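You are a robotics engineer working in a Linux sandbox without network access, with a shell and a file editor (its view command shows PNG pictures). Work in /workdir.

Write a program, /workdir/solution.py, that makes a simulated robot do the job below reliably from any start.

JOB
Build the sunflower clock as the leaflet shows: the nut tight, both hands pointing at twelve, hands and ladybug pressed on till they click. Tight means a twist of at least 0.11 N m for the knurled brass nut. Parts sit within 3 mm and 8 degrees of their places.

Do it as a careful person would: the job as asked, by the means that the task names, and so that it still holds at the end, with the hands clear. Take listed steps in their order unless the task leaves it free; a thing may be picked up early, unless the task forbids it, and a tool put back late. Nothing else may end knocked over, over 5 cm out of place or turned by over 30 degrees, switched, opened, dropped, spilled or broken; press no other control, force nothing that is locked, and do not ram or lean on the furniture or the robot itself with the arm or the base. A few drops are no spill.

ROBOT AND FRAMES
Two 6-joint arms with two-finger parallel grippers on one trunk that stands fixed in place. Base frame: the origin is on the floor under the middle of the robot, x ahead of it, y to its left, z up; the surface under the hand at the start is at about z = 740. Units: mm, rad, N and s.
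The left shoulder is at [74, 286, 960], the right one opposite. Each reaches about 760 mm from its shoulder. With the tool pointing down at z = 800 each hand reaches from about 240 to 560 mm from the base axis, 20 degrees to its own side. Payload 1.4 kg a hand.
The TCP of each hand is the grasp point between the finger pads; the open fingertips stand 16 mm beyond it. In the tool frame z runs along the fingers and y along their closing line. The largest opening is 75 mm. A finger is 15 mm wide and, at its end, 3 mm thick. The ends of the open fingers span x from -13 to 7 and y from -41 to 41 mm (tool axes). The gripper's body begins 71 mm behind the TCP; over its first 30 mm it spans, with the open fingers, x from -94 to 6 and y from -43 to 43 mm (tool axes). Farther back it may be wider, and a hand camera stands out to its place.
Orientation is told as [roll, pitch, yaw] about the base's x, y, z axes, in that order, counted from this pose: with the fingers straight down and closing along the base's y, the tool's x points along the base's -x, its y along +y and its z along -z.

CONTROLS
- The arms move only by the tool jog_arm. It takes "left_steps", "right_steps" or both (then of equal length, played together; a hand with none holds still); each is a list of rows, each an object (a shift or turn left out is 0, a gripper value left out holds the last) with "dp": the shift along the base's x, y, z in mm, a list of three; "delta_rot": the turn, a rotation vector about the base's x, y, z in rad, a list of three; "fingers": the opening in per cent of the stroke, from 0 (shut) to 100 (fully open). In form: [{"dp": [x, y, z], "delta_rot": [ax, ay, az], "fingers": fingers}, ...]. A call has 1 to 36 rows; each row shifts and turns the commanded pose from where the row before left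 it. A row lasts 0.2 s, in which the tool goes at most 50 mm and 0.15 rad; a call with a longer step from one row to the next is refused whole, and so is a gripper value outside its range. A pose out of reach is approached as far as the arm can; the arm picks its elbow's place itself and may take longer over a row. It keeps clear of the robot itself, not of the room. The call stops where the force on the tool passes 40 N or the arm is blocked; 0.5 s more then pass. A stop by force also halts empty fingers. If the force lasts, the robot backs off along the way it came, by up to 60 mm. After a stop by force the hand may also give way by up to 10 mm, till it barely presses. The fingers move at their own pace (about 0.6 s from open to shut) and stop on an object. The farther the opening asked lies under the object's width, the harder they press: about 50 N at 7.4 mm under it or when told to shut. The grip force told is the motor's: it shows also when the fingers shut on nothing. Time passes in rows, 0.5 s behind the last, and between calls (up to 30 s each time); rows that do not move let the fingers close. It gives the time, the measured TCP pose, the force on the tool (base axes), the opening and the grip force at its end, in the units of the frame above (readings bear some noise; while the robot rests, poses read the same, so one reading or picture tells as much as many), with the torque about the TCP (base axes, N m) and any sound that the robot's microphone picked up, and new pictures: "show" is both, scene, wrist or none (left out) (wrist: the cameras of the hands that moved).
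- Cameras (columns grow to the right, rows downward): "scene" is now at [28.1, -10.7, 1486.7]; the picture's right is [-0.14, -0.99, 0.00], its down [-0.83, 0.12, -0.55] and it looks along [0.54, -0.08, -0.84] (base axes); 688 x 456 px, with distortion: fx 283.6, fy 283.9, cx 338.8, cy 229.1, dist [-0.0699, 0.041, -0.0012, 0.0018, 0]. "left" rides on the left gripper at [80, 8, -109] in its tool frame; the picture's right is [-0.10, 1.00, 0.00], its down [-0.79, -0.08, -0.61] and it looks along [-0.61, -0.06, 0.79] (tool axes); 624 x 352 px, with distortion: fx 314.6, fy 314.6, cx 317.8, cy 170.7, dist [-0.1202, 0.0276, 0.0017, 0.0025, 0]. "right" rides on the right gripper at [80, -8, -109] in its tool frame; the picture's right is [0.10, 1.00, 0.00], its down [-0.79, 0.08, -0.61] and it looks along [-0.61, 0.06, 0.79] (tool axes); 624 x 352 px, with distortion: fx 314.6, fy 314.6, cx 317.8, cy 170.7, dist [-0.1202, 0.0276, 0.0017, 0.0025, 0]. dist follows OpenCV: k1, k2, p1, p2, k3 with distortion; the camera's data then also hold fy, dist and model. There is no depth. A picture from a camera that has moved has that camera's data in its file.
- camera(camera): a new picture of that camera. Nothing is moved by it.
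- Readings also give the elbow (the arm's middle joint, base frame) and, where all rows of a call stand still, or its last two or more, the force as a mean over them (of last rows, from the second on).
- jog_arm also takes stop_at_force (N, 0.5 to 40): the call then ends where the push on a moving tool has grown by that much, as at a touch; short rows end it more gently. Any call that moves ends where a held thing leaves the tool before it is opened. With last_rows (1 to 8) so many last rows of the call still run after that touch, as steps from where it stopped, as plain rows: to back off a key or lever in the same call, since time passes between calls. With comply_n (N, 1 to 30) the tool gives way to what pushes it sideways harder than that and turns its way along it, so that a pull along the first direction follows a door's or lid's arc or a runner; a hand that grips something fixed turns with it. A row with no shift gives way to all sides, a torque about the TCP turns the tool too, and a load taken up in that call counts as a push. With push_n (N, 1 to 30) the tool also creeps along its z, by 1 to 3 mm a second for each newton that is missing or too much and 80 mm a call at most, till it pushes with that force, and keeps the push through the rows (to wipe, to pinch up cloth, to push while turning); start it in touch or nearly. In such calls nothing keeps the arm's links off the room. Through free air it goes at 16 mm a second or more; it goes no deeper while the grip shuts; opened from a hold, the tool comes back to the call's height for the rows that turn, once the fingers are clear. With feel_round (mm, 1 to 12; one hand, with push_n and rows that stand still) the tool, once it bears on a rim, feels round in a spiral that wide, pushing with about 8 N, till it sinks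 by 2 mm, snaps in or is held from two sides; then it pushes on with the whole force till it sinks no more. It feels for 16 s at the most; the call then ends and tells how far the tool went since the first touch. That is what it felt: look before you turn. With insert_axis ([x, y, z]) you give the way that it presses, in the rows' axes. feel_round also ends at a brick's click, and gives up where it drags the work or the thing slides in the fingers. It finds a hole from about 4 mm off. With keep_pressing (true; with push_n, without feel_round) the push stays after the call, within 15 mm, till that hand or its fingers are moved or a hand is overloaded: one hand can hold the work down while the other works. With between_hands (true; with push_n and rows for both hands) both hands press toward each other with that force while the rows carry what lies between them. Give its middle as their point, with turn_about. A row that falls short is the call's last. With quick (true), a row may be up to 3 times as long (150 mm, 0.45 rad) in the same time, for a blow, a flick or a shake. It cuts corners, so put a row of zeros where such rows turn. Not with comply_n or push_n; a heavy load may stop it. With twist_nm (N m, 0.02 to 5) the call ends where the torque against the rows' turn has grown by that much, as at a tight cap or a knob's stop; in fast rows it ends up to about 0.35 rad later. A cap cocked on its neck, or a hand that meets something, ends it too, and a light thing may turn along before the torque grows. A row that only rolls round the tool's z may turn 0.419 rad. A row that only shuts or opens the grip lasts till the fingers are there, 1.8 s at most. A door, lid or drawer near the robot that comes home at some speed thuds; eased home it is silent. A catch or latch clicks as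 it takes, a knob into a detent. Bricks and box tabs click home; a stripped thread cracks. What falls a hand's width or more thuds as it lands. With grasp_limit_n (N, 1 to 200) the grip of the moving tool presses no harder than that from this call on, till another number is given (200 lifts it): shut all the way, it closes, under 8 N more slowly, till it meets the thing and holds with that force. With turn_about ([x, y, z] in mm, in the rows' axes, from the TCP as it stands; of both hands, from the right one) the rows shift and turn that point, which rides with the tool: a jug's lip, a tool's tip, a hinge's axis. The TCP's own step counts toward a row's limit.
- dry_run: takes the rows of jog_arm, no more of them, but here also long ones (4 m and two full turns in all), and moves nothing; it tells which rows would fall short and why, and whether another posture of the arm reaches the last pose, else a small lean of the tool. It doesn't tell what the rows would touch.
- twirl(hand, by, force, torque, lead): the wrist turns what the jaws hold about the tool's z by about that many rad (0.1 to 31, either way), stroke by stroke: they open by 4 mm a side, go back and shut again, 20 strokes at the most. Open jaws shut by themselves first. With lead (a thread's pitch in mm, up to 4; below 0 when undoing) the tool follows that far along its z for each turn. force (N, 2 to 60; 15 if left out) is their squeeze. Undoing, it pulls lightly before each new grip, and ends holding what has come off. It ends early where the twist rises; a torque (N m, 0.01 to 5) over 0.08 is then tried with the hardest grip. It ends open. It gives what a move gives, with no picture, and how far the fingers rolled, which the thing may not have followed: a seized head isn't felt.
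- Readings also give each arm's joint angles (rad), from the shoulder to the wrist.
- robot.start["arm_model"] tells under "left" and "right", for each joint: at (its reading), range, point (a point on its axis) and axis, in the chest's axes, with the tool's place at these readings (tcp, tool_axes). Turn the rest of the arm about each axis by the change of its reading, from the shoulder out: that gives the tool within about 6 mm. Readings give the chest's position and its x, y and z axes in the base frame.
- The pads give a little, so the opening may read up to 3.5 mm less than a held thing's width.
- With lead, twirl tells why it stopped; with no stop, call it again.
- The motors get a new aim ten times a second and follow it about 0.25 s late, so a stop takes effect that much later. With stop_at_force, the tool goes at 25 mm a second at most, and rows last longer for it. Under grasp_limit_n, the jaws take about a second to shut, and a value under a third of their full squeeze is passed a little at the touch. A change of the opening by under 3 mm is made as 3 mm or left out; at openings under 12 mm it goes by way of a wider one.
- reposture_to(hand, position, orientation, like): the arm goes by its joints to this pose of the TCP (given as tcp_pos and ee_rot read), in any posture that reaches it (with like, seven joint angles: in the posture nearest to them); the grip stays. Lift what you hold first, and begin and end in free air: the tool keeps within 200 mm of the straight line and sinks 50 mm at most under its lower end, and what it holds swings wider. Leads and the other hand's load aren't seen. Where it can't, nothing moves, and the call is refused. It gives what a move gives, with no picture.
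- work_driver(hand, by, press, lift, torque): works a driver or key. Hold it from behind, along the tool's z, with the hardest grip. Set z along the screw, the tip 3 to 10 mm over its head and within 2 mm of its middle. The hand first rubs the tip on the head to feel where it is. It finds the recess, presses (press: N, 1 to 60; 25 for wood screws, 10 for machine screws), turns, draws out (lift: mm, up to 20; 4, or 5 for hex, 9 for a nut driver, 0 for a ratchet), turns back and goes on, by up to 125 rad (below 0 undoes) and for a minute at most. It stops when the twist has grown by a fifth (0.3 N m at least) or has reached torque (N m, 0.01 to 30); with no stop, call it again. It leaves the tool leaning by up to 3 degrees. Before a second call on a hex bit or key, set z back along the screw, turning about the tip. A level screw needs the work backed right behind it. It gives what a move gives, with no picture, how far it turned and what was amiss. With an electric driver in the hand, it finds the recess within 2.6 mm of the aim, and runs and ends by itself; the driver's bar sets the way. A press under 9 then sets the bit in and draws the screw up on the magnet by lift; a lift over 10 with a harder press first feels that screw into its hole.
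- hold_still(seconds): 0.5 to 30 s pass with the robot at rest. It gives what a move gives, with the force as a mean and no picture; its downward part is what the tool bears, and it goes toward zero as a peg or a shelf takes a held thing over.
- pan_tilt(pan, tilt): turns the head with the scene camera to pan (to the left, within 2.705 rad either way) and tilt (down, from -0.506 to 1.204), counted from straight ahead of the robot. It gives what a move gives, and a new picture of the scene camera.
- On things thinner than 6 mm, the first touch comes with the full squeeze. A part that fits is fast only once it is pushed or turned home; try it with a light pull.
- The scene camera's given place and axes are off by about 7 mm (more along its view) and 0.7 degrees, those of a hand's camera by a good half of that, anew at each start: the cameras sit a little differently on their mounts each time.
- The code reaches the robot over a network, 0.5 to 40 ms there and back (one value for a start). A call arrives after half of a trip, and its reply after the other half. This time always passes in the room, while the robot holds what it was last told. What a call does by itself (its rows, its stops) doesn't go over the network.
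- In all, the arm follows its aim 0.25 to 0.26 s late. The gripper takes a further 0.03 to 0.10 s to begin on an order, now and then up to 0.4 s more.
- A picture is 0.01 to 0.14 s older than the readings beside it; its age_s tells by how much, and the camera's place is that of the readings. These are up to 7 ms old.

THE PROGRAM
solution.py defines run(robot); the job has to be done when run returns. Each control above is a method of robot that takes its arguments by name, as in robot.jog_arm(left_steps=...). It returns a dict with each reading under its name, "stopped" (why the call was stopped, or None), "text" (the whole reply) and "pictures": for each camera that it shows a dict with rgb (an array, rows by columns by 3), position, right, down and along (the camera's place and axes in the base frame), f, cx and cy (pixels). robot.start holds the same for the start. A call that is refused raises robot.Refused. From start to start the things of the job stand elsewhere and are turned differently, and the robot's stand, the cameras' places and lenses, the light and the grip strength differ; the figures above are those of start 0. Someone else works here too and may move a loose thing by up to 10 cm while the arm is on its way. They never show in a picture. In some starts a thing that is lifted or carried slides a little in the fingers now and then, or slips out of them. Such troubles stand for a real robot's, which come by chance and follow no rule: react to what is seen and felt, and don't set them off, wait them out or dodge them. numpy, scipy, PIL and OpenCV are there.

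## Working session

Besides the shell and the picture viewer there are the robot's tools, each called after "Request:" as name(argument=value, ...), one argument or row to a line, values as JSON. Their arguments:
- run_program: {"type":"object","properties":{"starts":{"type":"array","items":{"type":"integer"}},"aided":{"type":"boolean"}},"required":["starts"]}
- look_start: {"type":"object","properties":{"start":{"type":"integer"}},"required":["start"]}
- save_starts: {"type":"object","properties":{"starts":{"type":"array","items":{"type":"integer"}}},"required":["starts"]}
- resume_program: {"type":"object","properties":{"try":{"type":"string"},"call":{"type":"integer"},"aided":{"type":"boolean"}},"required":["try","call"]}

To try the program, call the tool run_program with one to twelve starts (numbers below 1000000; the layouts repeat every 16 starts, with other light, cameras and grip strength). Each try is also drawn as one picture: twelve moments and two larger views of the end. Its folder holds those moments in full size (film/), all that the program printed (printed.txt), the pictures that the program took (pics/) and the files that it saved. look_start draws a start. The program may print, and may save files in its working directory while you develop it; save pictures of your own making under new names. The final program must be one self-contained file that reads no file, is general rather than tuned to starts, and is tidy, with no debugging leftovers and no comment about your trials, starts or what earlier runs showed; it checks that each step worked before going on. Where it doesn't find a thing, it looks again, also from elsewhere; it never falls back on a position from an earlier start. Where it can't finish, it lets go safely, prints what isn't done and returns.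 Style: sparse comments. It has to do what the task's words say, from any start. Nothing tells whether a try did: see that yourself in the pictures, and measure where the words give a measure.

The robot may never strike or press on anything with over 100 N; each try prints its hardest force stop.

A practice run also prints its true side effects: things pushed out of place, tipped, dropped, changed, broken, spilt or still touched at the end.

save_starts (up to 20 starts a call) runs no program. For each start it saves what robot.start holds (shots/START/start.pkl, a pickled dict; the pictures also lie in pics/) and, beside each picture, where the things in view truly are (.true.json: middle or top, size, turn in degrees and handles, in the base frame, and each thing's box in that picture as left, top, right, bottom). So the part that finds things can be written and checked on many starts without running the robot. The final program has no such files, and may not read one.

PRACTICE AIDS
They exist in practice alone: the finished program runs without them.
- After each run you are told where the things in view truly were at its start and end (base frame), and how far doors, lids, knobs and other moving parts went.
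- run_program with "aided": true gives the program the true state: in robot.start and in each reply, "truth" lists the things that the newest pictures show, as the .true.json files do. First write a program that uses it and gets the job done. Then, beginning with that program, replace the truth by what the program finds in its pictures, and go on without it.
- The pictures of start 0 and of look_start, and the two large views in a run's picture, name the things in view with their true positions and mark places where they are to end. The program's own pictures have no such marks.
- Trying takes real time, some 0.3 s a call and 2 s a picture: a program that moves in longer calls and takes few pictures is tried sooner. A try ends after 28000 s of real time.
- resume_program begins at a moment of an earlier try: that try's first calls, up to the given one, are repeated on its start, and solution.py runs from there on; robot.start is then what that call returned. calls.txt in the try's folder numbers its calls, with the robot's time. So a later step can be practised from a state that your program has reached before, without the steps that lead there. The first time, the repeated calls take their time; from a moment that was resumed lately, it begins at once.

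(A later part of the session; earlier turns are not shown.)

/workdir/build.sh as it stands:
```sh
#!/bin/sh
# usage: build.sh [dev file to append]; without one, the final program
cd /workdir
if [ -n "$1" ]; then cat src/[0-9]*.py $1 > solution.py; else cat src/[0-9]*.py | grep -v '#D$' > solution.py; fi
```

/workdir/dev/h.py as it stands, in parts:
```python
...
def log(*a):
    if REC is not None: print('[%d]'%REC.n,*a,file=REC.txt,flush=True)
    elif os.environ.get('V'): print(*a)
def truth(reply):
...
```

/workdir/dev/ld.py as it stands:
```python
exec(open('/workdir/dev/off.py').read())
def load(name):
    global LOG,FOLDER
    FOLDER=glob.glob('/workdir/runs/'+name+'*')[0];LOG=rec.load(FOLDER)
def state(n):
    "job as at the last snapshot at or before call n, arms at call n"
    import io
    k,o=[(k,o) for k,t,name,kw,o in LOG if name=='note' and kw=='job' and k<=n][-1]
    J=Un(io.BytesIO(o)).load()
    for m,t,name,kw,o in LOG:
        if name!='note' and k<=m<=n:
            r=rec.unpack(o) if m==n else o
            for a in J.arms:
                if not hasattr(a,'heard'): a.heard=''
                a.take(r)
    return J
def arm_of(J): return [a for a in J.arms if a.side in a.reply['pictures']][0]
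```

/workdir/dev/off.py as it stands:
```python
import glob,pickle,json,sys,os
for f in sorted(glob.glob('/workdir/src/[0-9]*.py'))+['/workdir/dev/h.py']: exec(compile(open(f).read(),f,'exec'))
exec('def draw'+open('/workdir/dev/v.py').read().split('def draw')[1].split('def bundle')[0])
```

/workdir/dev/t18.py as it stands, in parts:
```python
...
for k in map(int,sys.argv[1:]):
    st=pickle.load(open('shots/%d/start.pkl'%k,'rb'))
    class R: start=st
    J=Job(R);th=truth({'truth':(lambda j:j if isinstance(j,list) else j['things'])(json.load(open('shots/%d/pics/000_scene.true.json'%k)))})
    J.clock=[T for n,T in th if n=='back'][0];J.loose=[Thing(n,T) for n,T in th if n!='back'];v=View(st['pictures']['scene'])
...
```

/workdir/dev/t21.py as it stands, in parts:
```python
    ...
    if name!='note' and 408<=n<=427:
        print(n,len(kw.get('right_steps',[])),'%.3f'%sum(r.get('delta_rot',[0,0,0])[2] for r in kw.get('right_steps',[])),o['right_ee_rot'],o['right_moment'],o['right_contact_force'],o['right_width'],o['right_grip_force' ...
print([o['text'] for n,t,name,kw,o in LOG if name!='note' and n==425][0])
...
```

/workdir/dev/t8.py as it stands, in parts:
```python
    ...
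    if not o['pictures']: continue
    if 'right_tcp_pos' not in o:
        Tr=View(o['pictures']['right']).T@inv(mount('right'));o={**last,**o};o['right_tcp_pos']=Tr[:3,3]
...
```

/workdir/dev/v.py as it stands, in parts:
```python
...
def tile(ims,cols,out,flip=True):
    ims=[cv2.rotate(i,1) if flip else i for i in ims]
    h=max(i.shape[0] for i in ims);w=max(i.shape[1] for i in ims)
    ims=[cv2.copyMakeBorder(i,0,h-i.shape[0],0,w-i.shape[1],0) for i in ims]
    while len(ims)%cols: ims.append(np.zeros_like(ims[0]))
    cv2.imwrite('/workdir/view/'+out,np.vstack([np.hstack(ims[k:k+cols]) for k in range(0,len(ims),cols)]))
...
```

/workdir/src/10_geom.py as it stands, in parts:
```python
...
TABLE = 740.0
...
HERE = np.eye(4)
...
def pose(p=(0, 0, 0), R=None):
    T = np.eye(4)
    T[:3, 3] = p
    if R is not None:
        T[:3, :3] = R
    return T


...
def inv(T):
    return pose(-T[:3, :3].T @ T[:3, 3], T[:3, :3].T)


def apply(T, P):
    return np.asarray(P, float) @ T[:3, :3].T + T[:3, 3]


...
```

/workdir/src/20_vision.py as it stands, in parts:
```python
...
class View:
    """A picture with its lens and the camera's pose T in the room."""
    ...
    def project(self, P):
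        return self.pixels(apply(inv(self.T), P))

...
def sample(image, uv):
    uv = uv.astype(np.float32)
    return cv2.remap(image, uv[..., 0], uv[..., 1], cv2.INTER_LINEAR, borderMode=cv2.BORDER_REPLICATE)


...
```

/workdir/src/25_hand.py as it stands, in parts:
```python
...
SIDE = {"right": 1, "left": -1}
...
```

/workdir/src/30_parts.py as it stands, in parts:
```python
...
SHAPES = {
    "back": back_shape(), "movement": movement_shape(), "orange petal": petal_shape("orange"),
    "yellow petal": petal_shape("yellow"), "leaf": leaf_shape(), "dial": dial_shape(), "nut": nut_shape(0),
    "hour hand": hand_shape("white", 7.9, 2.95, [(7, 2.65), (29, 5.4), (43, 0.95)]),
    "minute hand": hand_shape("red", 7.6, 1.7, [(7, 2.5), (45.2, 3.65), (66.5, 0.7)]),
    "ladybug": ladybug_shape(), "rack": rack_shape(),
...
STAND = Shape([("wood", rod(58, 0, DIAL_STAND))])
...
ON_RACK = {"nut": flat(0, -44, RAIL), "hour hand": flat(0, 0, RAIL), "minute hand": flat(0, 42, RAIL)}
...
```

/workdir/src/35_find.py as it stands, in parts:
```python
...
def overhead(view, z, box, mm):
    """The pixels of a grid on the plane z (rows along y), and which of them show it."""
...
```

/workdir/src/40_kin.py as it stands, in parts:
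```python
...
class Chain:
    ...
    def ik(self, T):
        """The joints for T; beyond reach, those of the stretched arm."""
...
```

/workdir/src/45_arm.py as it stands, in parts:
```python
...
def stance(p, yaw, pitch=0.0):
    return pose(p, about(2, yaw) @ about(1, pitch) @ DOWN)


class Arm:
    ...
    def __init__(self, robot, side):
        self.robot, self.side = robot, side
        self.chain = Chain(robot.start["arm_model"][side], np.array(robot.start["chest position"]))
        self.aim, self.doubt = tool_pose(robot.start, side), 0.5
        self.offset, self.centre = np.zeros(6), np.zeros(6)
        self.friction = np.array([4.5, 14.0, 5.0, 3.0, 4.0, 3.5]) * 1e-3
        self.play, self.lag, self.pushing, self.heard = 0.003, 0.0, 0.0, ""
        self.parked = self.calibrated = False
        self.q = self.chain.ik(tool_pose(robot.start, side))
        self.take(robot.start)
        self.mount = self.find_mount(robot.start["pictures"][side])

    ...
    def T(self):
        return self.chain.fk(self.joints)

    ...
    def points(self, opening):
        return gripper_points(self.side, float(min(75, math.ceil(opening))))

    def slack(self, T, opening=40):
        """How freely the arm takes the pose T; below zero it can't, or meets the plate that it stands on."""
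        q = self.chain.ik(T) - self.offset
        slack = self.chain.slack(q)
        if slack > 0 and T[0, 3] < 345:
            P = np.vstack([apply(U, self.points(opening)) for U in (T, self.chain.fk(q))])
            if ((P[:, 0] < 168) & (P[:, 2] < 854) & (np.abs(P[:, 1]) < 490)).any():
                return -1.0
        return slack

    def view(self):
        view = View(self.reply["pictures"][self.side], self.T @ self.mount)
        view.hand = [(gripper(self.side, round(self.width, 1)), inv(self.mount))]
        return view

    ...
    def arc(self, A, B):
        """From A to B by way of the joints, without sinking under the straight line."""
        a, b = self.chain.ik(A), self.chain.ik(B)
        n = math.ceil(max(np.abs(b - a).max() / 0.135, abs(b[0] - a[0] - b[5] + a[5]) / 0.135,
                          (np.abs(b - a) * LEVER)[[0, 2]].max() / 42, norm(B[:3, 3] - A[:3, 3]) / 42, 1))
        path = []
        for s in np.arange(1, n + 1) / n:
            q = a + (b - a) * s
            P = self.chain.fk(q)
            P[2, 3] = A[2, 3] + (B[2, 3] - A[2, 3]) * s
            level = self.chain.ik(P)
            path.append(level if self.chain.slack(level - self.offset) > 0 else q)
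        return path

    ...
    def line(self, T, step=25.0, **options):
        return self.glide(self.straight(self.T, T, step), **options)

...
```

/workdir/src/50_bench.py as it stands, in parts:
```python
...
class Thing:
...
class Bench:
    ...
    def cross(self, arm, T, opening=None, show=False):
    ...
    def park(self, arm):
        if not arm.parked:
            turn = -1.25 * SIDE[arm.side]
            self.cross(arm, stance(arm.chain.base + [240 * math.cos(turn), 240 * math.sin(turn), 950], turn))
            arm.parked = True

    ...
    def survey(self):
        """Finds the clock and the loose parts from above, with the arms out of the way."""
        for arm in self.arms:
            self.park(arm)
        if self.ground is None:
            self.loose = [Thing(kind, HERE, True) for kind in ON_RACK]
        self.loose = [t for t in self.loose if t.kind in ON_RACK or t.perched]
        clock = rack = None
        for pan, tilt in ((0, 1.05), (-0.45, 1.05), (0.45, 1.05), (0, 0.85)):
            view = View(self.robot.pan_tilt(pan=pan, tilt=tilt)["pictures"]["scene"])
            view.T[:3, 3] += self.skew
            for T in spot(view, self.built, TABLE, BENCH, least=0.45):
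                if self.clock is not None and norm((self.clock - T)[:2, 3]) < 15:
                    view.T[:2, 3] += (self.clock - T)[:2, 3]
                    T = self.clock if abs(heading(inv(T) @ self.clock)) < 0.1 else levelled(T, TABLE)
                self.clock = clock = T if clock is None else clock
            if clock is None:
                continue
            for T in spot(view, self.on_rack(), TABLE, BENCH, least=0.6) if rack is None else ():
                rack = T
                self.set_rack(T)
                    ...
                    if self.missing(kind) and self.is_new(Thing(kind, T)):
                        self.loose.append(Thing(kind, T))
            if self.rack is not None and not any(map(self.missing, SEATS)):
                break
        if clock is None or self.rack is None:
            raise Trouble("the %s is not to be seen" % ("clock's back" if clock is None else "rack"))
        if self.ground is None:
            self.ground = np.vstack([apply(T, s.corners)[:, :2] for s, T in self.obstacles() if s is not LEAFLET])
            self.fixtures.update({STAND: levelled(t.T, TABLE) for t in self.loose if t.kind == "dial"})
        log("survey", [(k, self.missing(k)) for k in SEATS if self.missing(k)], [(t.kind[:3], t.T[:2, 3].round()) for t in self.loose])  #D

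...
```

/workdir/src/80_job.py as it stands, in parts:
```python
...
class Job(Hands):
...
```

```bash
cd /workdir; cut -c1-190 runs/029_start10/log.txt; echo; cut -c1-190 runs/029_start9/log.txt
```

```text
[3] survey [] [('nut', array([ 389., -473.])), ('hou', array([ 433., -473.])), ('min', array([ 475., -473.])), ('mov', array([ 670., -125.])), ('ora', array([401.,  61.])), ('ora', array([58
[4]    clock 0.89 490 [-11.3  -3.    1.    0.9  -1.1   0.8]
[4]  cal [-11.3  -3.    1.    0.9  -1.1   0.8] [     0.2      4.      -6.7     23.2      9.6     10.  -15862.6  -7269.7      3.6]
[5]    clock 0.93 428 [-0.3  0.   0.8  0.1 -0.2  0. ]
[5]  cal [-0.3  0.   0.8  0.1 -0.2  0. ] [    -0.6      3.      -3.5     23.6      8.6      0.9 -17012.   -7782.3     12.2]
[6]    clock 0.82 343 [-0.3  0.4 -0.1 -0.2  0.  -0. ]
[6]  cal [-0.3  0.4 -0.1 -0.2  0.  -0. ] [    -0.9      2.2     -2.2     22.3      8.2      6.4 -17062.3  -7617.9      6.4]
[6] PLAN movement [ 653.1 -132.5] ('right', -0.63, 3.14) seat [0. 0.] via [ 370. -260.]
[7]    orange petal 0.99 0.51 53 [-5.9  0.5 -0.8 -0.  -0.1 -2.3]
[7]    movement 0.92 0.77 0.74 0.70 109 [-4.1  5.7 -0.4  0.1  0.1  0.2]
[8]    movement 0.77 86 [ 0.2  0.5  0.8  0.1  0.3 -0.3]
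[9]    miss [-0.6 -0.5  0.9 -0.  -0.  -0. ]
[10]    movement 0.78 79 [ 0.3 -0.2 -0.1 -0.1  0.1  0.8]
[11]    movement 0.47 53 [-0.5 -0.  -0.1  0.  -0.1 -0.2]
[11]    movement 0.48 54 [-0.6 -0.  -0.1  0.  -0.  -0.3]
[14]    leaf 0.18 0.38 16 [  42.7    0.6   -1.6    0.     0.  -174.4]
[14]    leaf 0.17 0.31 13 [  53.3    2.7    1.2   -0.1    0.  -176. ]
[14]    movement 0.61 0.45 0.45 0.49 74 [-1.3 -0.2 -0.5  0.4  0.2 -0.6]
[14]    movement 0.49 0.61 0.46 0.45 74 [-1.8  5.4 -0.6  0.1  0.5 89.4]
[14]    movement 0.61 0.44 0.45 0.49 74 [-0.1  0.  -0.1  0.1  0.1 -0.1]
[14] PLAN movement [ 368.7 -261. ] ('right', 0.0, 4.71) seat [0. 0.] via None
[15]    movement 0.92 0.79 0.79 0.79 117 [ 1.5  1.3 -0.5  0.  -0.1  0.2]
[16]    movement 0.93 116 [ 0.3 -0.8 -0.6 -0.  -0.2 -0. ]
[17]    miss [ 0.2 -0.  -0.2 -0.   0.  -0.2]
[18]    movement 0.90 89 [ 0.1 -1.   0.3 -0.3  0.2  0.2]
[19]    clock 0.73 321 [-0.3  1.5 -0.3  0.1 -0.   0. ]
[19]    movement 0.42 42 [-0.2 -0.1  0.1 -0.5  0.2 -0.1]
[19]    movement 0.42 41 [-0.2 -0.1  0.1 -0.6  0.2 -0.2]
[19]   over [-0.1  0.1 29.8  0.4  0.   0.2]
[20]    clock 0.69 297 [ 0.2 -0.3 -0.  -0.1 -0.   0.1]
[20]    movement 0.37 36 [-0.1 -0.1  0.1 -0.3  0.1  0.1]
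[20]    movement 0.36 36 [-0.1 -0.   0.2 -0.4  0.   0. ]
[20]   hover [-2.  -0.8 13.4 -0.2  0.2  0.2]
[24]   aimed [ 0.5 -0.4  6.6 -0.3 -0.1  0.2]
[26]   landed None [-0.1 -0.8  3.1] [-0.7 -1.8 -1.5 -0.7  0.3  0.2] [-2.1, -0.9, 3.8] 
[30]    clock 0.73 345 [-0.6  0.7  0.8  0.1  0.1  0. ]
[30]   seated 0.73 69 [-0.  -0.   0.1 -0.3  0.6 -0.1]
[30] PLAN orange petal [383.5  53. ] ('right', 0.0, 3.14) seat [  0. -68.] via None
[31]    yellow petal 0.89 0.36 84 [ 2.3 -3.  -0.3 -0.1  0.  10.7]
[31]    orange petal 0.97 0.34 88 [-4.7  0.1  0.7 -0.1 -0.  -8.4]
[32]    orange petal 0.93 77 [ 0.4 -0.5  0.1 -0.1  0.  -0.5]
[33]    miss [-0.5 -0.6  0.3 -0.1  0.1  0.1]
[34]    orange petal 0.85 54 [-0.7 -0.1  0.4  0.   0.6 -0. ]
[35]    clock 0.83 282 [ 0.4 -2.9 -1.   0.  -0.1 -0. ]
[35]    orange petal 0.91 58 [ 0.  -0.1  0.9  0.1  0.8  0.3]
[35]   over [-1.8  0.6 34.6  0.2 -0.1 -0. ]
[36]    clock 0.75 196 [-0.2  0.2 -0.3 -0.1  0.1  0. ]
[36]    orange petal 0.93 59 [-0.1 -0.1  0.7  0.1  0.9  0.3]
[36]   hover [-1.9  0.9 18.6  0.3  0.2 -0. ]
[38]   aimed [-0.4  0.2  9.4 -0.  -0.3 -0. ]
[41]   landed None [-0.4  0.2  8.9] [-1.9 -1.3 -1.6 -0.4  0.2  0.1] [-0.9, 0.4, 4.0] 
[45]    clock 0.74 244 [-0.3  0.1  1.2 -0.1 -0.1 -0.1]
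[45]   seated 0.97 81 [-0.6 -0.6  0.6  0.2  0.4  0.7]
[45] PLAN orange petal [581. 313.] ('left', -0.35, -1.57) seat [-0. 68.] via None
[47] TROUBLE the left arm was stopped: stopped in row 4 (left hand): the force on the tool passed its limit at 40 N (the readings are from after the stop); the commanded pose is now the meas
[51] TROUBLE the left arm was stopped: stopped in row 2 (left hand): the arm was blocked; the commanded pose is now the measured one
[55] TROUBLE the left arm was stopped: stopped in row 2 (left hand): the arm was blocked; the commanded pose is now the measured one
[59] TROUBLE the left arm was stopped: stopped in row 3 (left hand): the arm was blocked; the commanded pose is now the measured one
[63] TROUBLE the left arm was stopped: stopped in row 3 (left hand): the arm was blocked; the commanded pose is now the measured one
[67] TROUBLE the left arm was stopped: stopped in row 3 (left hand): the arm was blocked; the commanded pose is now the measured one
[71] TROUBLE the left arm was stopped: stopped in row 3 (left hand): the arm was blocked; the commanded pose is now the measured one
[75] TROUBLE the left arm was stopped: stopped in row 3 (left hand): the arm was blocked; the commanded pose is now the measured one
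[79] TROUBLE the left arm was stopped: stopped in row 3 (left hand): the arm was blocked (forearm on something outside); the commanded pose is now the measured one

[2] TROUBLE the left arm was stopped: stopped in row 19 (left hand): the arm was blocked; the commanded pose is now the measured one
[3] TROUBLE the left arm was stopped: stopped in row 2 (left hand): the arm was blocked; the commanded pose is now the measured one
[4] TROUBLE the left arm was stopped: stopped in row 3 (left hand): the arm was blocked; the commanded pose is now the measured one
[5] TROUBLE the left arm was stopped: stopped in row 2 (left hand): the arm was blocked; the commanded pose is now the measured one
[7] survey [] [('nut', array([ 417., -429.])), ('hou', array([ 461., -429.])), ('min', array([ 503., -429.])), ('mov', array([ 535., -322.])), ('ora', array([438.,  91.])), ('ora', array([51
[8]    clock 0.95 502 [ 12.3 -10.7  -0.6  -1.2  -1.2  -4. ]
[8]  cal [ 12.3 -10.7  -0.6  -1.2  -1.2  -4. ] [   -9.4    -2.1    -3.1     1.6    28.2    -7.2  3857.6 -1394.8   -75.1]
[9]    clock 0.93 422 [ 0.4 -0.4  1.1 -0.3  0.2  0.1]
[9]  cal [ 0.4 -0.4  1.1 -0.3  0.2  0.1] [ -10.7   -2.5   -0.9    3.6   27.5  -21.8 5014.1 -494.4  -61.3]
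[10]    clock 0.85 438 [-0.3 -0.7  0.2 -0.1  0.2 -0. ]
[10]  cal [-0.3 -0.7  0.2 -0.1  0.2 -0. ] [ -11.8   -1.1   -3.2    5.8   25.9  -31.8 4951.9 -624.5  -52.5]
[10] PLAN movement [ 530.5 -320.5] ('right', -0.2, 4.71) seat [0. 0.] via None
[11]    leaf 0.92 0.43 42 [-2.4 -6.3  0.3 -0.   0.  12. ]
[11]    movement 0.00 0.00 0.00 0.00 0 [ 0. -0.  0.  0.  0.  0.]
[11]    movement 0.04 0.04 0.05 0.05 5 [-1.   0.1  0.1 -0.   0.   0. ]
[11] TROUBLE the movement isn't where it was
[16] survey [] [('nut', array([ 413., -429.])), ('hou', array([ 457., -429.])), ('min', array([ 499., -429.])), ('mov', array([ 618., -327.])), ('ora', array([433.,  91.])), ('ora', array([5
[16] PLAN movement [ 617.6 -327.4] ('right', -0.5, 4.71) seat [0. 0.] via None
[17]    movement 0.19 0.19 0.17 0.19 23 [-0.8  0.5  0.   0.  -0.  -3.4]
[17]    movement 0.58 0.64 0.55 0.48 78 [ 0.2  1.7  0.2 -0.1 -0.1 87.5]
[17]    movement 0.64 0.53 0.48 0.58 78 [ 0.  -0.1 -0.  -0.1 -0.  -0.1]
[17] PLAN movement [ 621.9 -335. ] ('right', -0.35, 0.0) seat [0. 0.] via [ 550. -300.]
[18]    ladybug 0.46 26 [-0.7  1.4  0.   0.  -0.  -3.6]
[18]    movement 0.93 0.74 0.77 0.80 102 [ 0.3  3.8  0.6 -0.  -0.2  0.1]
[19]    movement 0.82 101 [-1.  -0.3 -2.1  0.  -0.   0.1]
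[21]    miss [ 0.4 -0.4  2.4 -0.  -0.2  0. ]
[22]    movement 0.73 81 [ 2.4  0.4  0.3  0.2 -1.   0.2]
[23]    movement 0.66 75 [-0.5 -0.1  0.5 -0.1  0.1  0.3]
[26]    ladybug 0.66 36 [-1.1 -0.4  0.   0.  -0.   0.2]
[26]    movement 0.92 0.76 0.76 0.80 113 [ 0.6 -0.3  0.4 -0.2 -0.2 -0.2]
[26] PLAN movement [ 548.6 -300.1] ('right', -0.2, 4.71) seat [0. 0.] via None
[27]    leaf 0.37 0.94 70 [  46.4    5.2    0.6   -0.1    0.1 -168.5]
[27]    ladybug 0.55 29 [-0.5 -1.6  0.  -0.  -0.  -0.1]
[27]    movement 0.70 0.63 0.61 0.62 86 [-1.8 -0.1 -0.6 -0.   0.2 -0.2]
[27]    movement 0.62 0.60 0.60 0.70 86 [ -5.2   1.9  -0.2  -0.    0.1 -90.2]
[27]    movement 0.70 0.63 0.61 0.62 85 [-0.  -0.1 -0.1 -0.   0.1  0. ]
[28]    movement 0.64 77 [-0.1 -0.1 -0.3 -0.1  0.1  0.2]
[29]    miss [-1.3  0.4 -1.  -0.   0.2 -0. ]
[30]    movement 0.54 58 [ 0.1 -0.9  0.1 -0.3  0.   0.3]
[31]    clock 0.90 317 [-0.4  0.2  0.2 -0.2 -0.1  0.1]
[31]    movement 0.62 66 [-0.   0.8  0.6  0.3  0.  -0.2]
[31]   over [ 2.2 -1.  26.5  0.4  0.3  0.1]
[32]    clock 0.87 336 [ 0.6 -0.5 -0.1  0.1  0.   0. ]
[32]    movement 0.42 44 [ 0.1  0.4  0.4  0.2 -0.1  0.1]
[32]    movement 0.55 57 [-0.6  2.8  1.4 -5.2 -0.3  0. ]
[32]   hover [ 0.7  0.8 12.6  0.1  0.2  0.1]
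[35]   aimed [-0.5 -0.3  5.1  0.   0.2  0.1]
[37]   landed None [-0.8 -0.6  2.6] [-0.3 -0.7 -1.2  0.   0.3  0. ] [1.6, -0.2, 4.3] 
[41]    clock 0.91 397 [-1.   0.9  0.9  0.1  0.  -0.1]
[41]   seated 0.94 87 [ 0.3 -0.3  0.2  0.1  0.2  0.2]
[41] PLAN orange petal [338.1 -39.4] ('right', -0.5, 0) seat [-68.  -0.] via None
[41] SLIDE [ 82.7  69.   -1.    0.    0.1 -22.9]
[42]    clock 0.84 444 [ 0.9 -1.1 -0.3 -0.   0.2 -0. ]
[43]    clock 0.79 387 [ 0.6 -0.1 -0.7  0.  -0.1  0. ]
[49]    clock 0.75 375 [-0.4  0.8  1.  -0.2  0.1  1. ]
[49] PLAN orange petal [338.1 -39.4] ('right', 0.0, 0) seat [-68.  -0.] via None
[50]    orange petal 1.00 0.25 96 [-0.2  3.9  0.4  0.2 -0.  -4.4]
[51]    orange petal 0.99 88 [-0.8 -0.3 -1.4  0.1  0.2 -0.3]
[52]    miss [-0.7 -0.3 -0.2  0.2  0.4 -0.1]
[53]    orange petal 0.71 50 [ 2.3  0.5  0.1 -0.3  0.1 -0.3]
[54]    clock 0.87 158 [ 2.2  1.  -0.4  0.1 -0.2  0. ]
[54]    orange petal 0.80 57 [-0.2 -0.4  1.1 -0.3  0.1  0.5]
[54]   over [ 6.1  0.4 35.3  0.  -0.5 -0.1]
[55]    clock 0.83 196 [-1.4  0.7 -0.  -0.  -0.3 -0.2]
[55]    orange petal 0.80 57 [-0.3 -0.3  1.1 -0.3  0.2  0.2]
[55]   hover [-2.1  1.1 18.2  0.3 -0.2 -0. ]
[58]   aimed [-0.2  0.6 10.6 -0.  -0.7 -0. ]
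[60]   landed None [0.3 0.8 5.2] [ 0.4  0.5 -2.3  0.1 -1.   0.1] [-1.5, -0.8, 3.8] 
[64]    clock 0.83 213 [-0.3 -0.3  0.6  0.   0.3  0.1]
[64]   seated 1.00 88 [-0.2  0.1  0.2  0.  -0.8  0.1]
[64] PLAN orange petal [530.6  75.6] ('left', -0.2, 3.14) seat [68.  0.] via None
[66] TROUBLE the left arm was stopped: stopped in row 5 (left hand): the force on the tool passed its limit at 40 N (the readings are from after the stop); the commanded pose is now the meas
[70] TROUBLE the left arm was stopped: stopped in row 3 (left hand): the arm was blocked; the commanded pose is now the measured one
[75] survey [] [('nut', array([ 409., -429.])), ('hou', array([ 453., -429.])), ('min', array([ 495., -429.])), ('ora', array([428.,  91.])), ('ora', array([501., 183.])), ('ora', array([528
[75] PLAN orange petal [528.1  78.1] ('left', -0.2, 3.14) seat [68.  0.] via None
[76] TROUBLE the left arm was stopped: stopped in row 4 (left hand): the arm was blocked; the commanded pose is now the measured one
```

View /workdir/runs/029_start10/film.png

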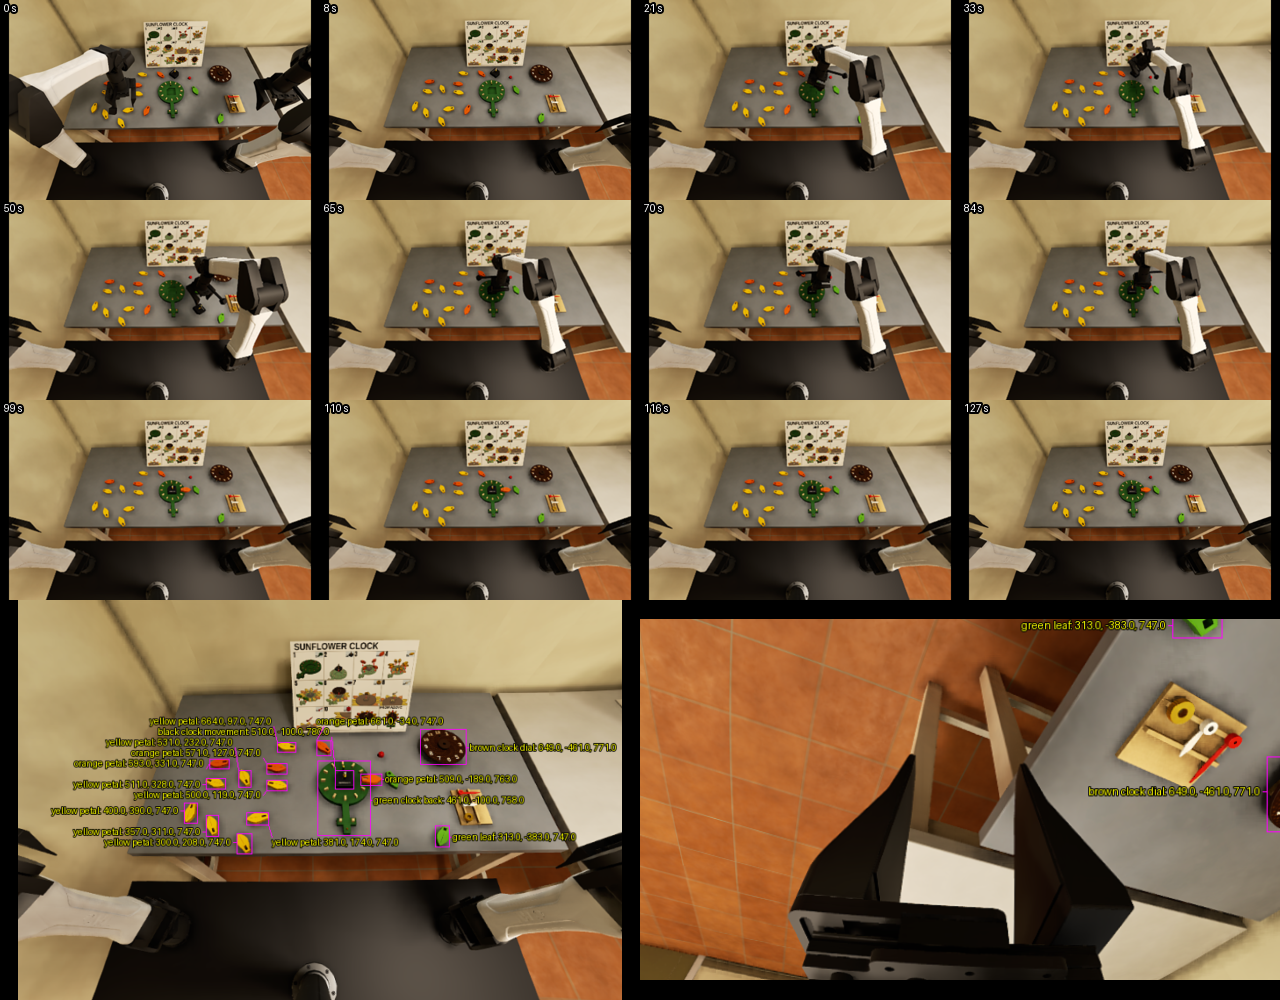

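```bash
cd /workdir && cat > dev/t25.py <<'E'
exec(open('/workdir/dev/ld.py').read())
for run,calls in(('029_start10',(0,2,46,47,48,50,51,79)),('029_start9',(0,2,3,4,5,6,65,66,70,73,76))):
  load(run)
  for n,t,name,kw,o in LOG:
    if name!='note' and n in calls: print(n,list(kw)[:1],o['left_tcp_pos'],o['left_ee_rot'],o['left_elbow'],o['left_joint angles'],o['left_contact_force'],str(o.get('stopped'))[25:110])
E
python dev/t25.py
```

```text
0 [] [303.6, 141.5, 959.1] [0.0, -0.009, -0.002] [126.1, 263.0, 1218.0] [0.506, 0.211, 0.0, 1.672, 1.251, 1.574, 0.504] [0.3, 0.1, 0.0] 
2 ['left_steps'] [140.0, 521.2, 953.0] [0.002, 0.007, 1.225] [70.9, 329.1, 1224.1] [-1.222, 0.04, 0.0, 1.892, 1.216, 1.573, 0.003] [2.1, -0.2, 0.0] 
46 ['right_steps'] [136.5, 520.0, 953.3] [-0.002, 0.012, 1.239] [70.0, 328.0, 1223.9] [-1.237, 0.035, 0.0, 1.897, 1.22, 1.569, 0.002] [0.9, -0.6, 0.3] 
47 ['left_steps'] [152.0, 517.7, 949.7] [-0.009, 0.028, 1.14] [75.0, 334.0, 1223.1] [-1.171, 0.066, 0.0, 1.883, 1.222, 1.562, -0.03] [1.6, 0.1, 0.5] nd): the force on the tool passed its limit at 40 N (the readings are from after the 
48 ['left_steps'] [152.1, 517.7, 949.7] [-0.009, 0.028, 1.141] [75.0, 334.0, 1223.1] [-1.169, 0.066, 0.0, 1.883, 1.222, 1.562, -0.03] [0.4, 0.3, -0.2] 
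50 ['left_steps'] [153.0, 517.0, 969.5] [-0.009, 0.023, 1.14] [73.1, 331.1, 1224.2] [-1.168, 0.052, 0.0, 1.819, 1.295, 1.562, -0.028] [-0.7, 1.0, -1.7] 
51 ['left_steps'] [148.7, 522.4, 962.0] [-0.004, 0.0, 1.175] [72.0, 329.9, 1224.1] [-1.19, 0.045, 0.0, 1.852, 1.244, 1.567, -0.017] [0.4, -0.2, -0.8] nd): the arm was blocked; the commanded pose is now the measured one
79 ['left_steps'] [140.5, 521.9, 1013.7] [0.002, -0.009, 1.222] [69.0, 325.9, 1224.0] [-1.222, 0.03, 0.0, 1.66, 1.443, 1.573, 0.0] [0.4, -0.9, -1.2] nd): the arm was blocked (forearm on something outside); the commanded pose is now th
0 [] [301.3, 142.3, 1002.9] [-0.005, 0.004, 0.0] [126.0, 263.9, 1218.0] [0.501, 0.209, 0.0, 1.503, 1.428, 1.564, 0.501] [-0.1, -0.4, 0.0] 
2 ['left_steps'] [169.3, 517.6, 954.5] [0.005, -0.004, 1.155] [76.0, 332.1, 1223.8] [-1.11, 0.059, 0.0, 1.864, 1.213, 1.576, 0.044] [-0.3, -0.4, -0.8] and): the arm was blocked; the commanded pose is now the measured one
3 ['left_steps'] [164.5, 517.1, 954.9] [0.005, -0.003, 1.161] [75.0, 329.9, 1223.9] [-1.124, 0.052, 0.0, 1.871, 1.215, 1.576, 0.037] [1.0, -0.6, -0.3] nd): the arm was blocked; the commanded pose is now the measured one
4 ['left_steps'] [154.5, 511.9, 955.3] [-0.003, 0.026, 1.164] [73.0, 328.9, 1224.0] [-1.155, 0.044, 0.0, 1.883, 1.239, 1.566, 0.009] [0.5, 0.0, -0.3] nd): the arm was blocked; the commanded pose is now the measured one
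5 ['left_steps'] [147.6, 511.4, 954.7] [0.005, 0.03, 1.176] [71.1, 327.2, 1224.0] [-1.175, 0.037, 0.0, 1.895, 1.241, 1.576, 0.002] [1.2, 0.5, 0.3] nd): the arm was blocked; the commanded pose is now the measured one
6 ['left_steps'] [146.2, 512.4, 954.0] [-0.003, 0.028, 1.187] [70.9, 327.9, 1224.1] [-1.187, 0.037, 0.0, 1.897, 1.236, 1.567, -0.002] [3.2, -5.7, 0.7] 
65 ['right_steps'] [143.3, 510.2, 955.0] [-0.007, 0.042, 1.196] [71.2, 327.2, 1224.1] [-1.197, 0.037, 0.0, 1.897, 1.25, 1.566, -0.002] [2.8, -5.4, 1.0] 
66 ['left_steps'] [156.3, 504.2, 953.6] [-0.026, 0.071, 1.068] [76.1, 333.8, 1223.0] [-1.134, 0.066, 0.0, 1.878, 1.272, 1.548, -0.065] [0.2, -0.3, 0.1] nd): the force on the tool passed its limit at 40 N (the readings are from after the 
70 ['left_steps'] [147.3, 512.1, 965.9] [-0.005, 0.024, 1.145] [71.1, 325.2, 1224.0] [-1.176, 0.028, 0.0, 1.857, 1.279, 1.567, -0.031] [0.2, 0.4, 0.4] nd): the arm was blocked; the commanded pose is now the measured one
73 ['left_steps'] [147.3, 513.2, 984.2] [-0.004, 0.011, 1.145] [68.9, 322.2, 1224.1] [-1.178, 0.016, 0.0, 1.794, 1.34, 1.567, -0.033] [0.0, -0.7, -1.1] 
76 ['left_steps'] [144.4, 522.3, 965.7] [-0.005, -0.042, 1.177] [67.0, 318.9, 1224.0] [-1.206, 0.0, 0.0, 1.876, 1.223, 1.564, -0.03] [0.0, -1.3, 1.0] nd): the arm was blocked; the commanded pose is now the measured one
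```

```bash
cd /workdir && cat > dev/t26.py <<'E'
exec(open('/workdir/dev/ld.py').read())
ims=[]
for k in range(16):
    st=pickle.load(open('shots/%d/start.pkl'%k,'rb'));v=View(st['pictures']['scene'])
    im=v.raw[:,:,::-1].copy()
    for y in(500,600,700,-600,-800):
        P=v.project(np.array([[x,y,740] for x in range(100,1100,50)])).astype(np.int32);cv2.polylines(im,[P],False,(255,0,255) if abs(y)==600 else (255,255,0),1)
    cv2.putText(im,str(k),(5,20),0,.8,(0,0,255),2);ims.append(cv2.resize(im,None,fx=.66,fy=.66,interpolation=cv2.INTER_AREA))
tile(ims,4,'s.png',False)
E
python dev/t26.py
```

```text
(no output)
```

View /workdir/view/s.png

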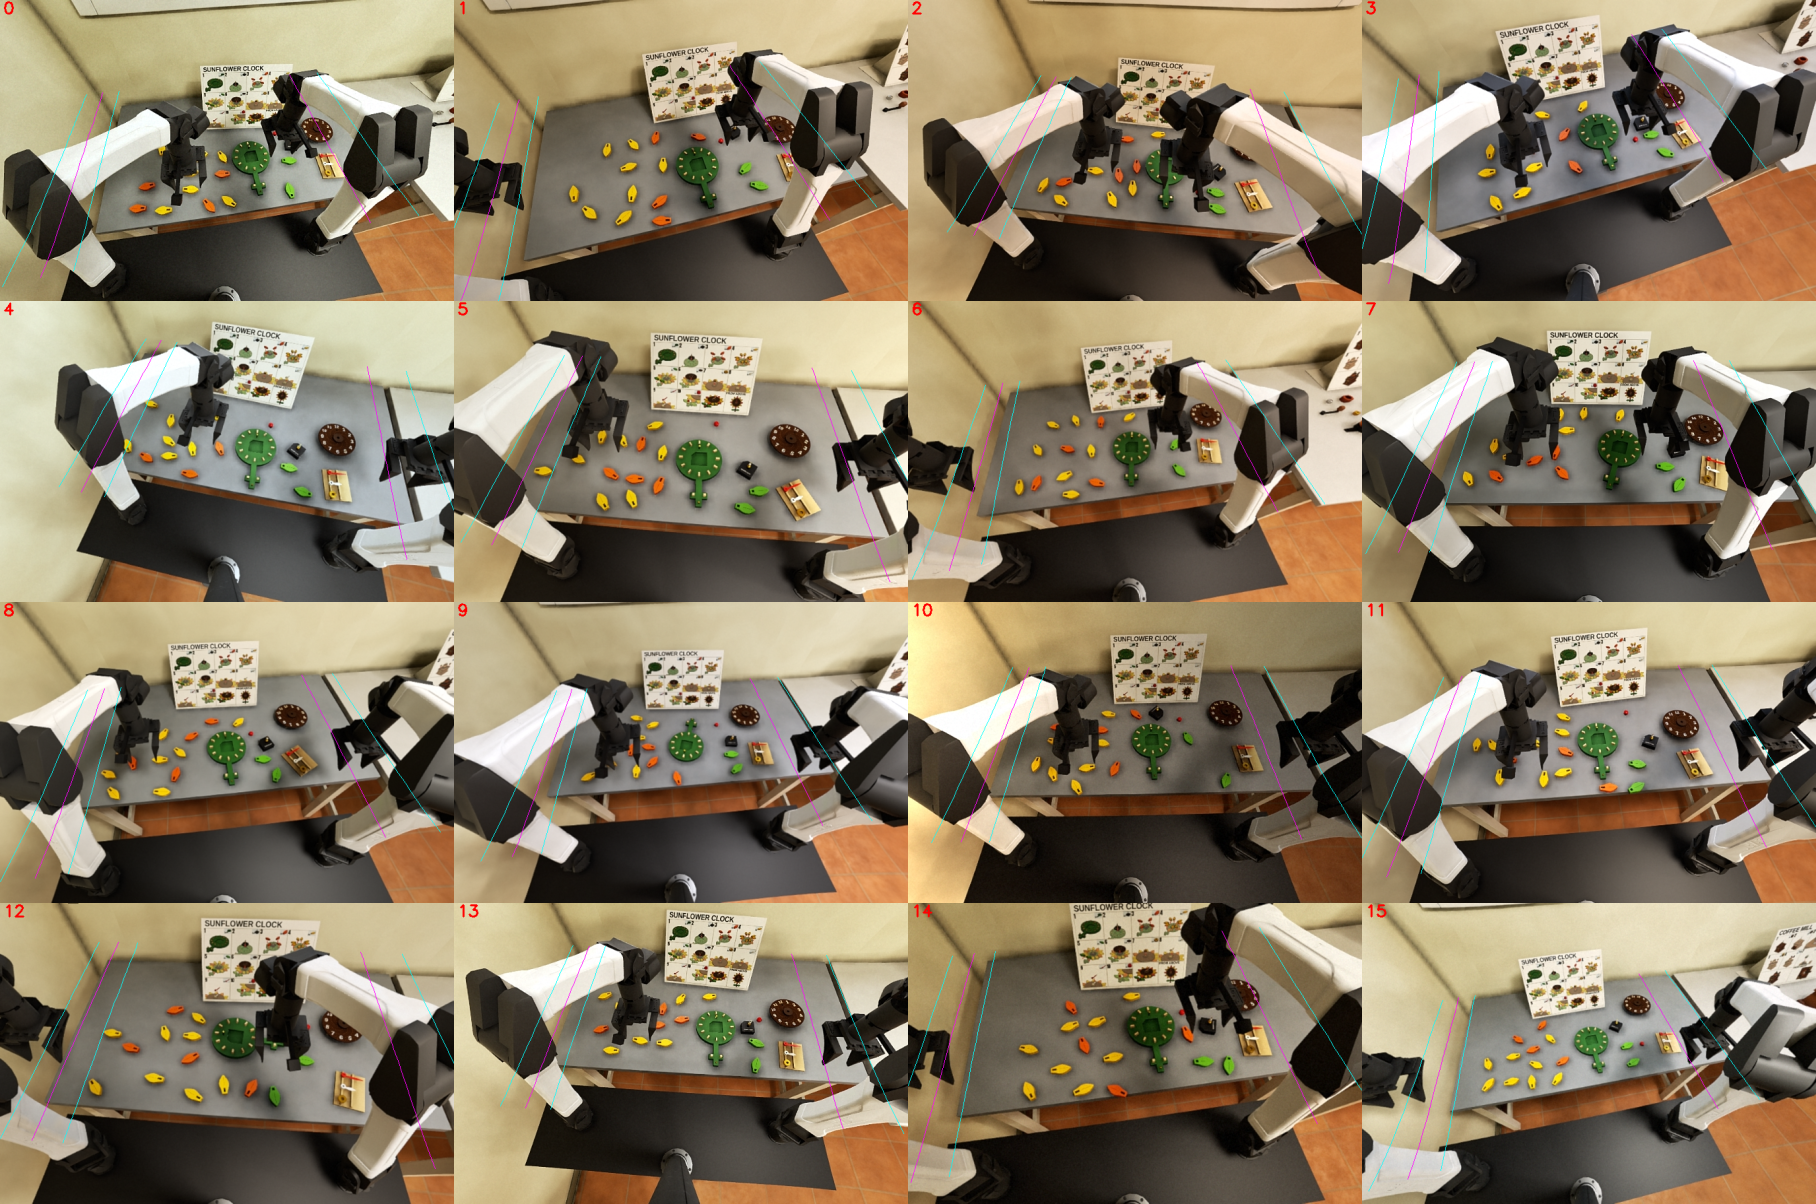

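```bash
cd /workdir && cat > dev/t26.py <<'E'
exec(open('/workdir/dev/ld.py').read())
ims=[]
for k in range(16):
    st=pickle.load(open('shots/%d/start.pkl'%k,'rb'));v=View(st['pictures']['scene'])
    th=truth({'truth':(lambda j:j if isinstance(j,list) else j['things'])(json.load(open('shots/%d/pics/000_scene.true.json'%k)))})
    print(k,st['left_tcp_pos'],st['left_ee_rot'][2],st['left_joint angles'][:4],'|',st['right_tcp_pos'],st['right_ee_rot'][2],'| ymax %.0f'%max(apply(T,SHAPES[n].corners)[:,1].max() for n,T in th))
    uv,known=overhead(v,740,(150,1050,300,800),2.5);im=sample(v.raw,uv)[:,:,::-1].copy()
    for y in range(400,800,50): cv2.line(im,(0,int((y-300)/2.5)),(25,int((y-300)/2.5)),(0,0,255));cv2.putText(im,str(y),(28,int((y-300)/2.5)+4),0,.35,(0,0,255));cv2.line(im,(335,int((y-300)/2.5)),(360,int((y-300)/2.5)),(0,0,255))
    cv2.putText(im,str(k),(170,190),0,.8,(0,0,255),2);ims.append(im)
tile(ims,4,'s.png',False)
E
python dev/t26.py
```

```text
0 [267.4, 59.7, 959.0] -0.002 [0.766, 0.284, 0.0, 1.58] | [342.5, -258.7, 958.6] 0.0 | ymax 332
1 [304.4, 390.0, 957.7] 0.005 [-0.298, 0.117, 0.0, 1.791] | [371.7, -298.7, 958.7] -0.002 | ymax 315
2 [304.1, 133.6, 979.9] -0.003 [0.522, 0.232, 0.0, 1.566] | [250.8, -103.2, 1016.0] 0.003 | ymax 416
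3 [267.1, 51.7, 959.6] -0.005 [0.775, 0.305, 0.0, 1.553] | [291.4, -265.1, 981.2] 0.0 | ymax 298
4 [305.5, 134.1, 959.1] -0.002 [0.517, 0.232, 0.0, 1.648] | [277.3, -443.3, 957.2] -0.002 | ymax 515
5 [322.7, 226.6, 1014.5] 0.0 [0.232, 0.173, 0.0, 1.501] | [286.4, -425.9, 955.2] -0.003 | ymax 572
6 [270.5, 450.5, 985.1] 0.002 [-0.527, 0.084, 0.0, 1.719] | [349.3, -181.9, 959.0] 0.004 | ymax 418
7 [307.5, 127.4, 1012.3] -0.004 [0.531, 0.262, 0.0, 1.4] | [346.3, -187.1, 958.8] 0.003 | ymax 468
8 [375.6, 199.1, 959.2] -0.002 [0.276, 0.384, 0.0, 1.447] | [278.3, -439.6, 958.0] -0.002 | ymax 460
9 [301.3, 142.3, 1002.9] 0.0 [0.501, 0.209, 0.0, 1.503] | [255.7, -470.3, 958.6] -0.004 | ymax 411
10 [303.6, 141.5, 959.1] -0.002 [0.506, 0.211, 0.0, 1.672] | [257.5, -469.8, 1004.0] -0.002 | ymax 407
11 [310.4, 124.1, 993.3] 0.0 [0.536, 0.265, 0.0, 1.47] | [252.9, -471.2, 1020.9] -0.002 | ymax 431
12 [262.1, 459.8, 994.9] 0.004 [-0.571, 0.077, 0.0, 1.686] | [315.2, -109.3, 960.6] 0.005 | ymax 485
13 [304.1, 137.4, 959.3] 0.0 [0.51, 0.222, 0.0, 1.66] | [253.4, -473.3, 958.0] 0.0 | ymax 428
14 [286.8, 426.9, 957.2] 0.002 [-0.435, 0.103, 0.0, 1.806] | [320.2, -230.7, 1008.8] -0.003 | ymax 322
15 [270.9, 450.2, 1000.5] 0.004 [-0.525, 0.089, 0.0, 1.651] | [253.0, -474.3, 958.4] 0.0 | ymax 378
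```

View /workdir/view/s.png

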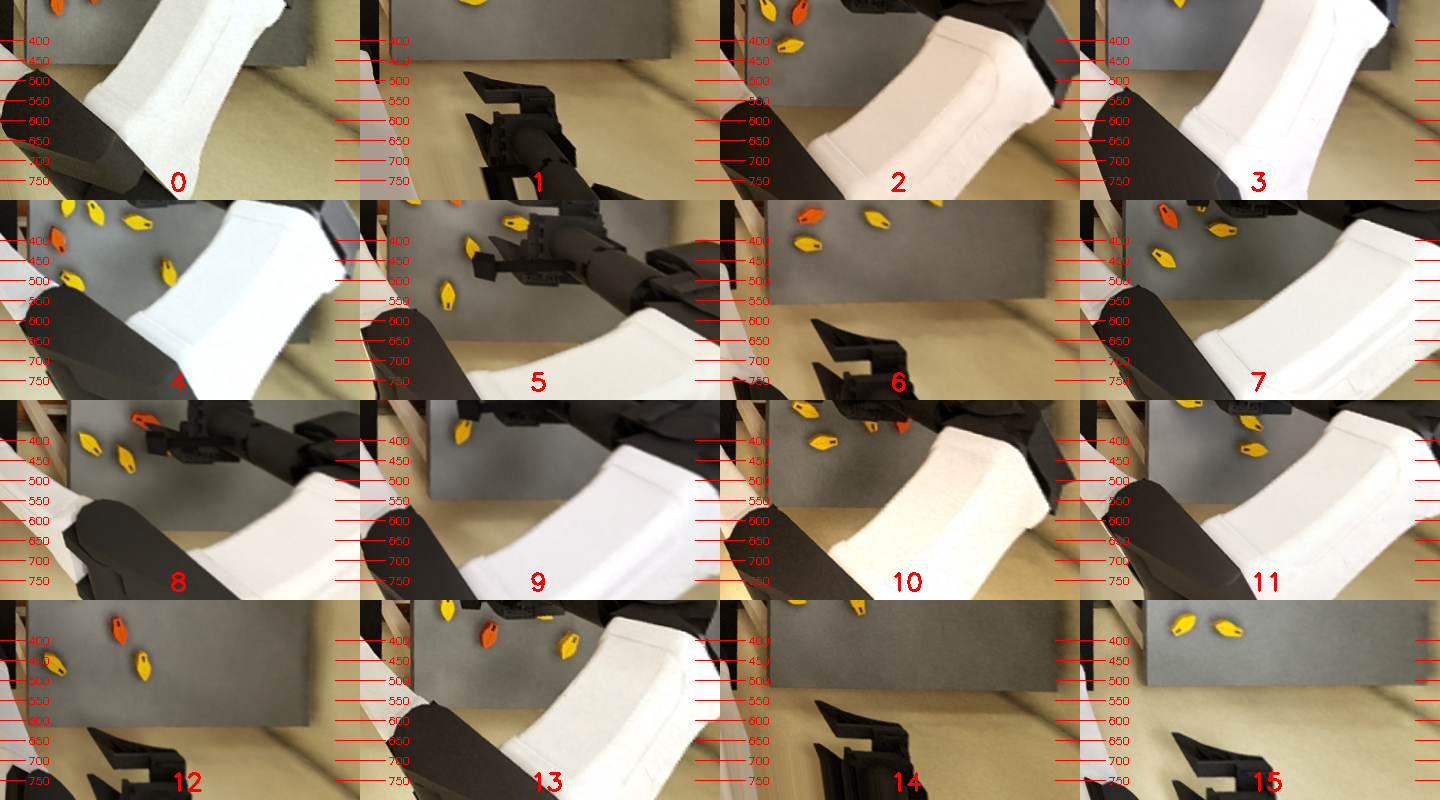

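```bash
cd /workdir && python - <<'E'
def sub(f,a,b,n=1):
    s=open(f).read();assert s.count(a)>=1,(f,a);assert n!=1 or s.count(a)==1,(f,a,s.count(a));open(f,'w').write(s.replace(a,b))
open('src/35_find.py','a').write('''

def find_left_edge(view):
    """The y at which the grey table gives way to the wall behind it, or None."""
    box, mm = (320, 860, 340, 780), 4.0
    uv, known = overhead(view, TABLE, box, mm)
    s, v = sample(view.s, uv), sample(view.v, uv)
    known &= (v > 0.55) & (s < 0.6)
    steps = np.where(known[6:] & known[:-6], s[6:] - s[:-6], np.nan)
    rise = np.array([np.nanmedian(row) if np.isfinite(row).sum() > 20 else 0.0 for row in steps])
    rows = np.flatnonzero(rise > 0.6 * rise.max())
    return box[2] + mm * (rows[0] + 5.5) if rise.max() > 0.08 else None
''')
f='src/45_arm.py'
sub(f,'''        self.parked = self.calibrated = False
''','''        self.parked, self.calibrated, self.wall = False, False, 500.0
''')
sub(f,'''below zero it can't, or meets the plate that it stands on."""''','''below zero it can't, or meets the wall or the plate that it stands on."""''')
sub(f,'''                return -1.0
        return slack
''','''                return -1.0
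        if slack > 0 and T[1, 3] > self.wall - 330:
            wrist = apply(T, [[-45, 0, -140], [-45, 0, -250]])
            if max(apply(T, self.points(opening))[:, 1].max() + 25, wrist[:, 1].max() + 75) > self.wall:
                return -1.0
        return slack
''')
sub(f,'''        """From A to B by way of the joints, without sinking under the straight line."""''','''        """From A to B by way of the joints, without sinking under the straight line or swinging out to the wall."""''')
sub(f,'''            level = self.chain.ik(P)
''','''            P[1, 3] = min(P[1, 3], max(A[1, 3], B[1, 3], self.wall - 200))
            level = self.chain.ik(P)
''')
f='src/50_bench.py'
sub(f,'''            turn = -1.25 * SIDE[arm.side]
            self.cross(arm, stance(arm.chain.base + [240 * math.cos(turn), 240 * math.sin(turn), 950], turn))
''','''            turn = -1.25 if arm.side == "right" else math.asin(min(0.85, (arm.wall - 150 - arm.chain.base[1]) / 240))
            self.cross(arm, stance(arm.chain.base + [240 * math.cos(turn), 240 * math.sin(turn), 960], min(turn, 0.3)))
''')
sub(f,'''        if self.ground is None:
            self.loose = [Thing(kind, HERE, True) for kind in ON_RACK]
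''','''        if self.ground is None:
            self.loose = [Thing(kind, HERE, True) for kind in ON_RACK]
            edge = find_left_edge(View(self.robot.pan_tilt(pan=0.45, tilt=1.05)["pictures"]["scene"]))
            log("edge", edge)  #D
            if edge is not None:
                left = self.arms[1]
                left.wall, left.parked = edge + 55, False
                self.park(left)
''')
E
cat > dev/t26.py <<'E'
exec(open('/workdir/dev/ld.py').read())
for k in range(16):
    st=pickle.load(open('shots/%d/start.pkl'%k,'rb'));v=View(st['pictures']['scene'])
    print(k,find_left_edge(v),end='; ')
class R: start=st
J=Job(R);a=J.arms[1];print(a.chain.base,a.chain.low,a.chain.high)
for w in(500,600,720):
    a.wall=w;turn=math.asin(min(0.85, (a.wall - 150 - a.chain.base[1]) / 240));T=stance(a.chain.base + [240 * math.cos(turn), 240 * math.sin(turn), 960], min(turn, 0.3));print(w,T[:3,3],a.slack(T,75),a.chain.ik(T))
m=st['arm_model']['left'];Tt=pose(m['tcp'],np.array(m['tool_axes']).T);print(apply(inv(Tt),np.array(m['point'])))
E
python dev/t26.py; ls shots | wc -l
```

```text
0 None; 1 450.0; 2 None; 3 None; 4 None; 5 654.0; 6 554.0; 7 546.0; 8 626.0; 9 550.0; 10 None; 11 None; 12 614.0; 13 566.0; 14 522.0; 15 514.0; [ 60.  299.8   0. ] [-3.  -1.5  0.  -1.5  0.  -2.1] [2.6 2.1 3.1 1.5 3.1 2.1]
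500 [294.7 350.  960. ] 0.29788159956571625 [ 0.2  0.   1.9  1.2  1.6 -0. ]
600 [247.2 450.  960. ] 0.2983386492590596 [0.6 0.  1.9 1.2 1.6 0.3]
720 [186.4 503.8 960. ] 0.29904182406403046 [0.9 0.  1.9 1.2 1.6 0.6]
[[ 211.2 -150.4   80.2]
 [ 194.  -140.    39.4]
 [ 194.  -140.    39.4]
 [ 174.5 -124.9 -223.5]
 [ -43.6    0.8 -240.2]
 [ -78.3   19.7 -166.3]
 [ -44.     0.  -130.9]]
16
```

```bash
cd /workdir && python - <<'E'
f='src/50_bench.py';s=open(f).read()
s=s.replace('''            self.fixtures.update({STAND''','''            self.arms[1].wall = max(self.arms[1].wall, self.ground[:, 1].max() + 125)
            self.fixtures.update({STAND''')
open(f,'w').write(s)
E
echo 190 > dev/limit.txt; ./build.sh dev/h.py
```

```text
(no output)
```

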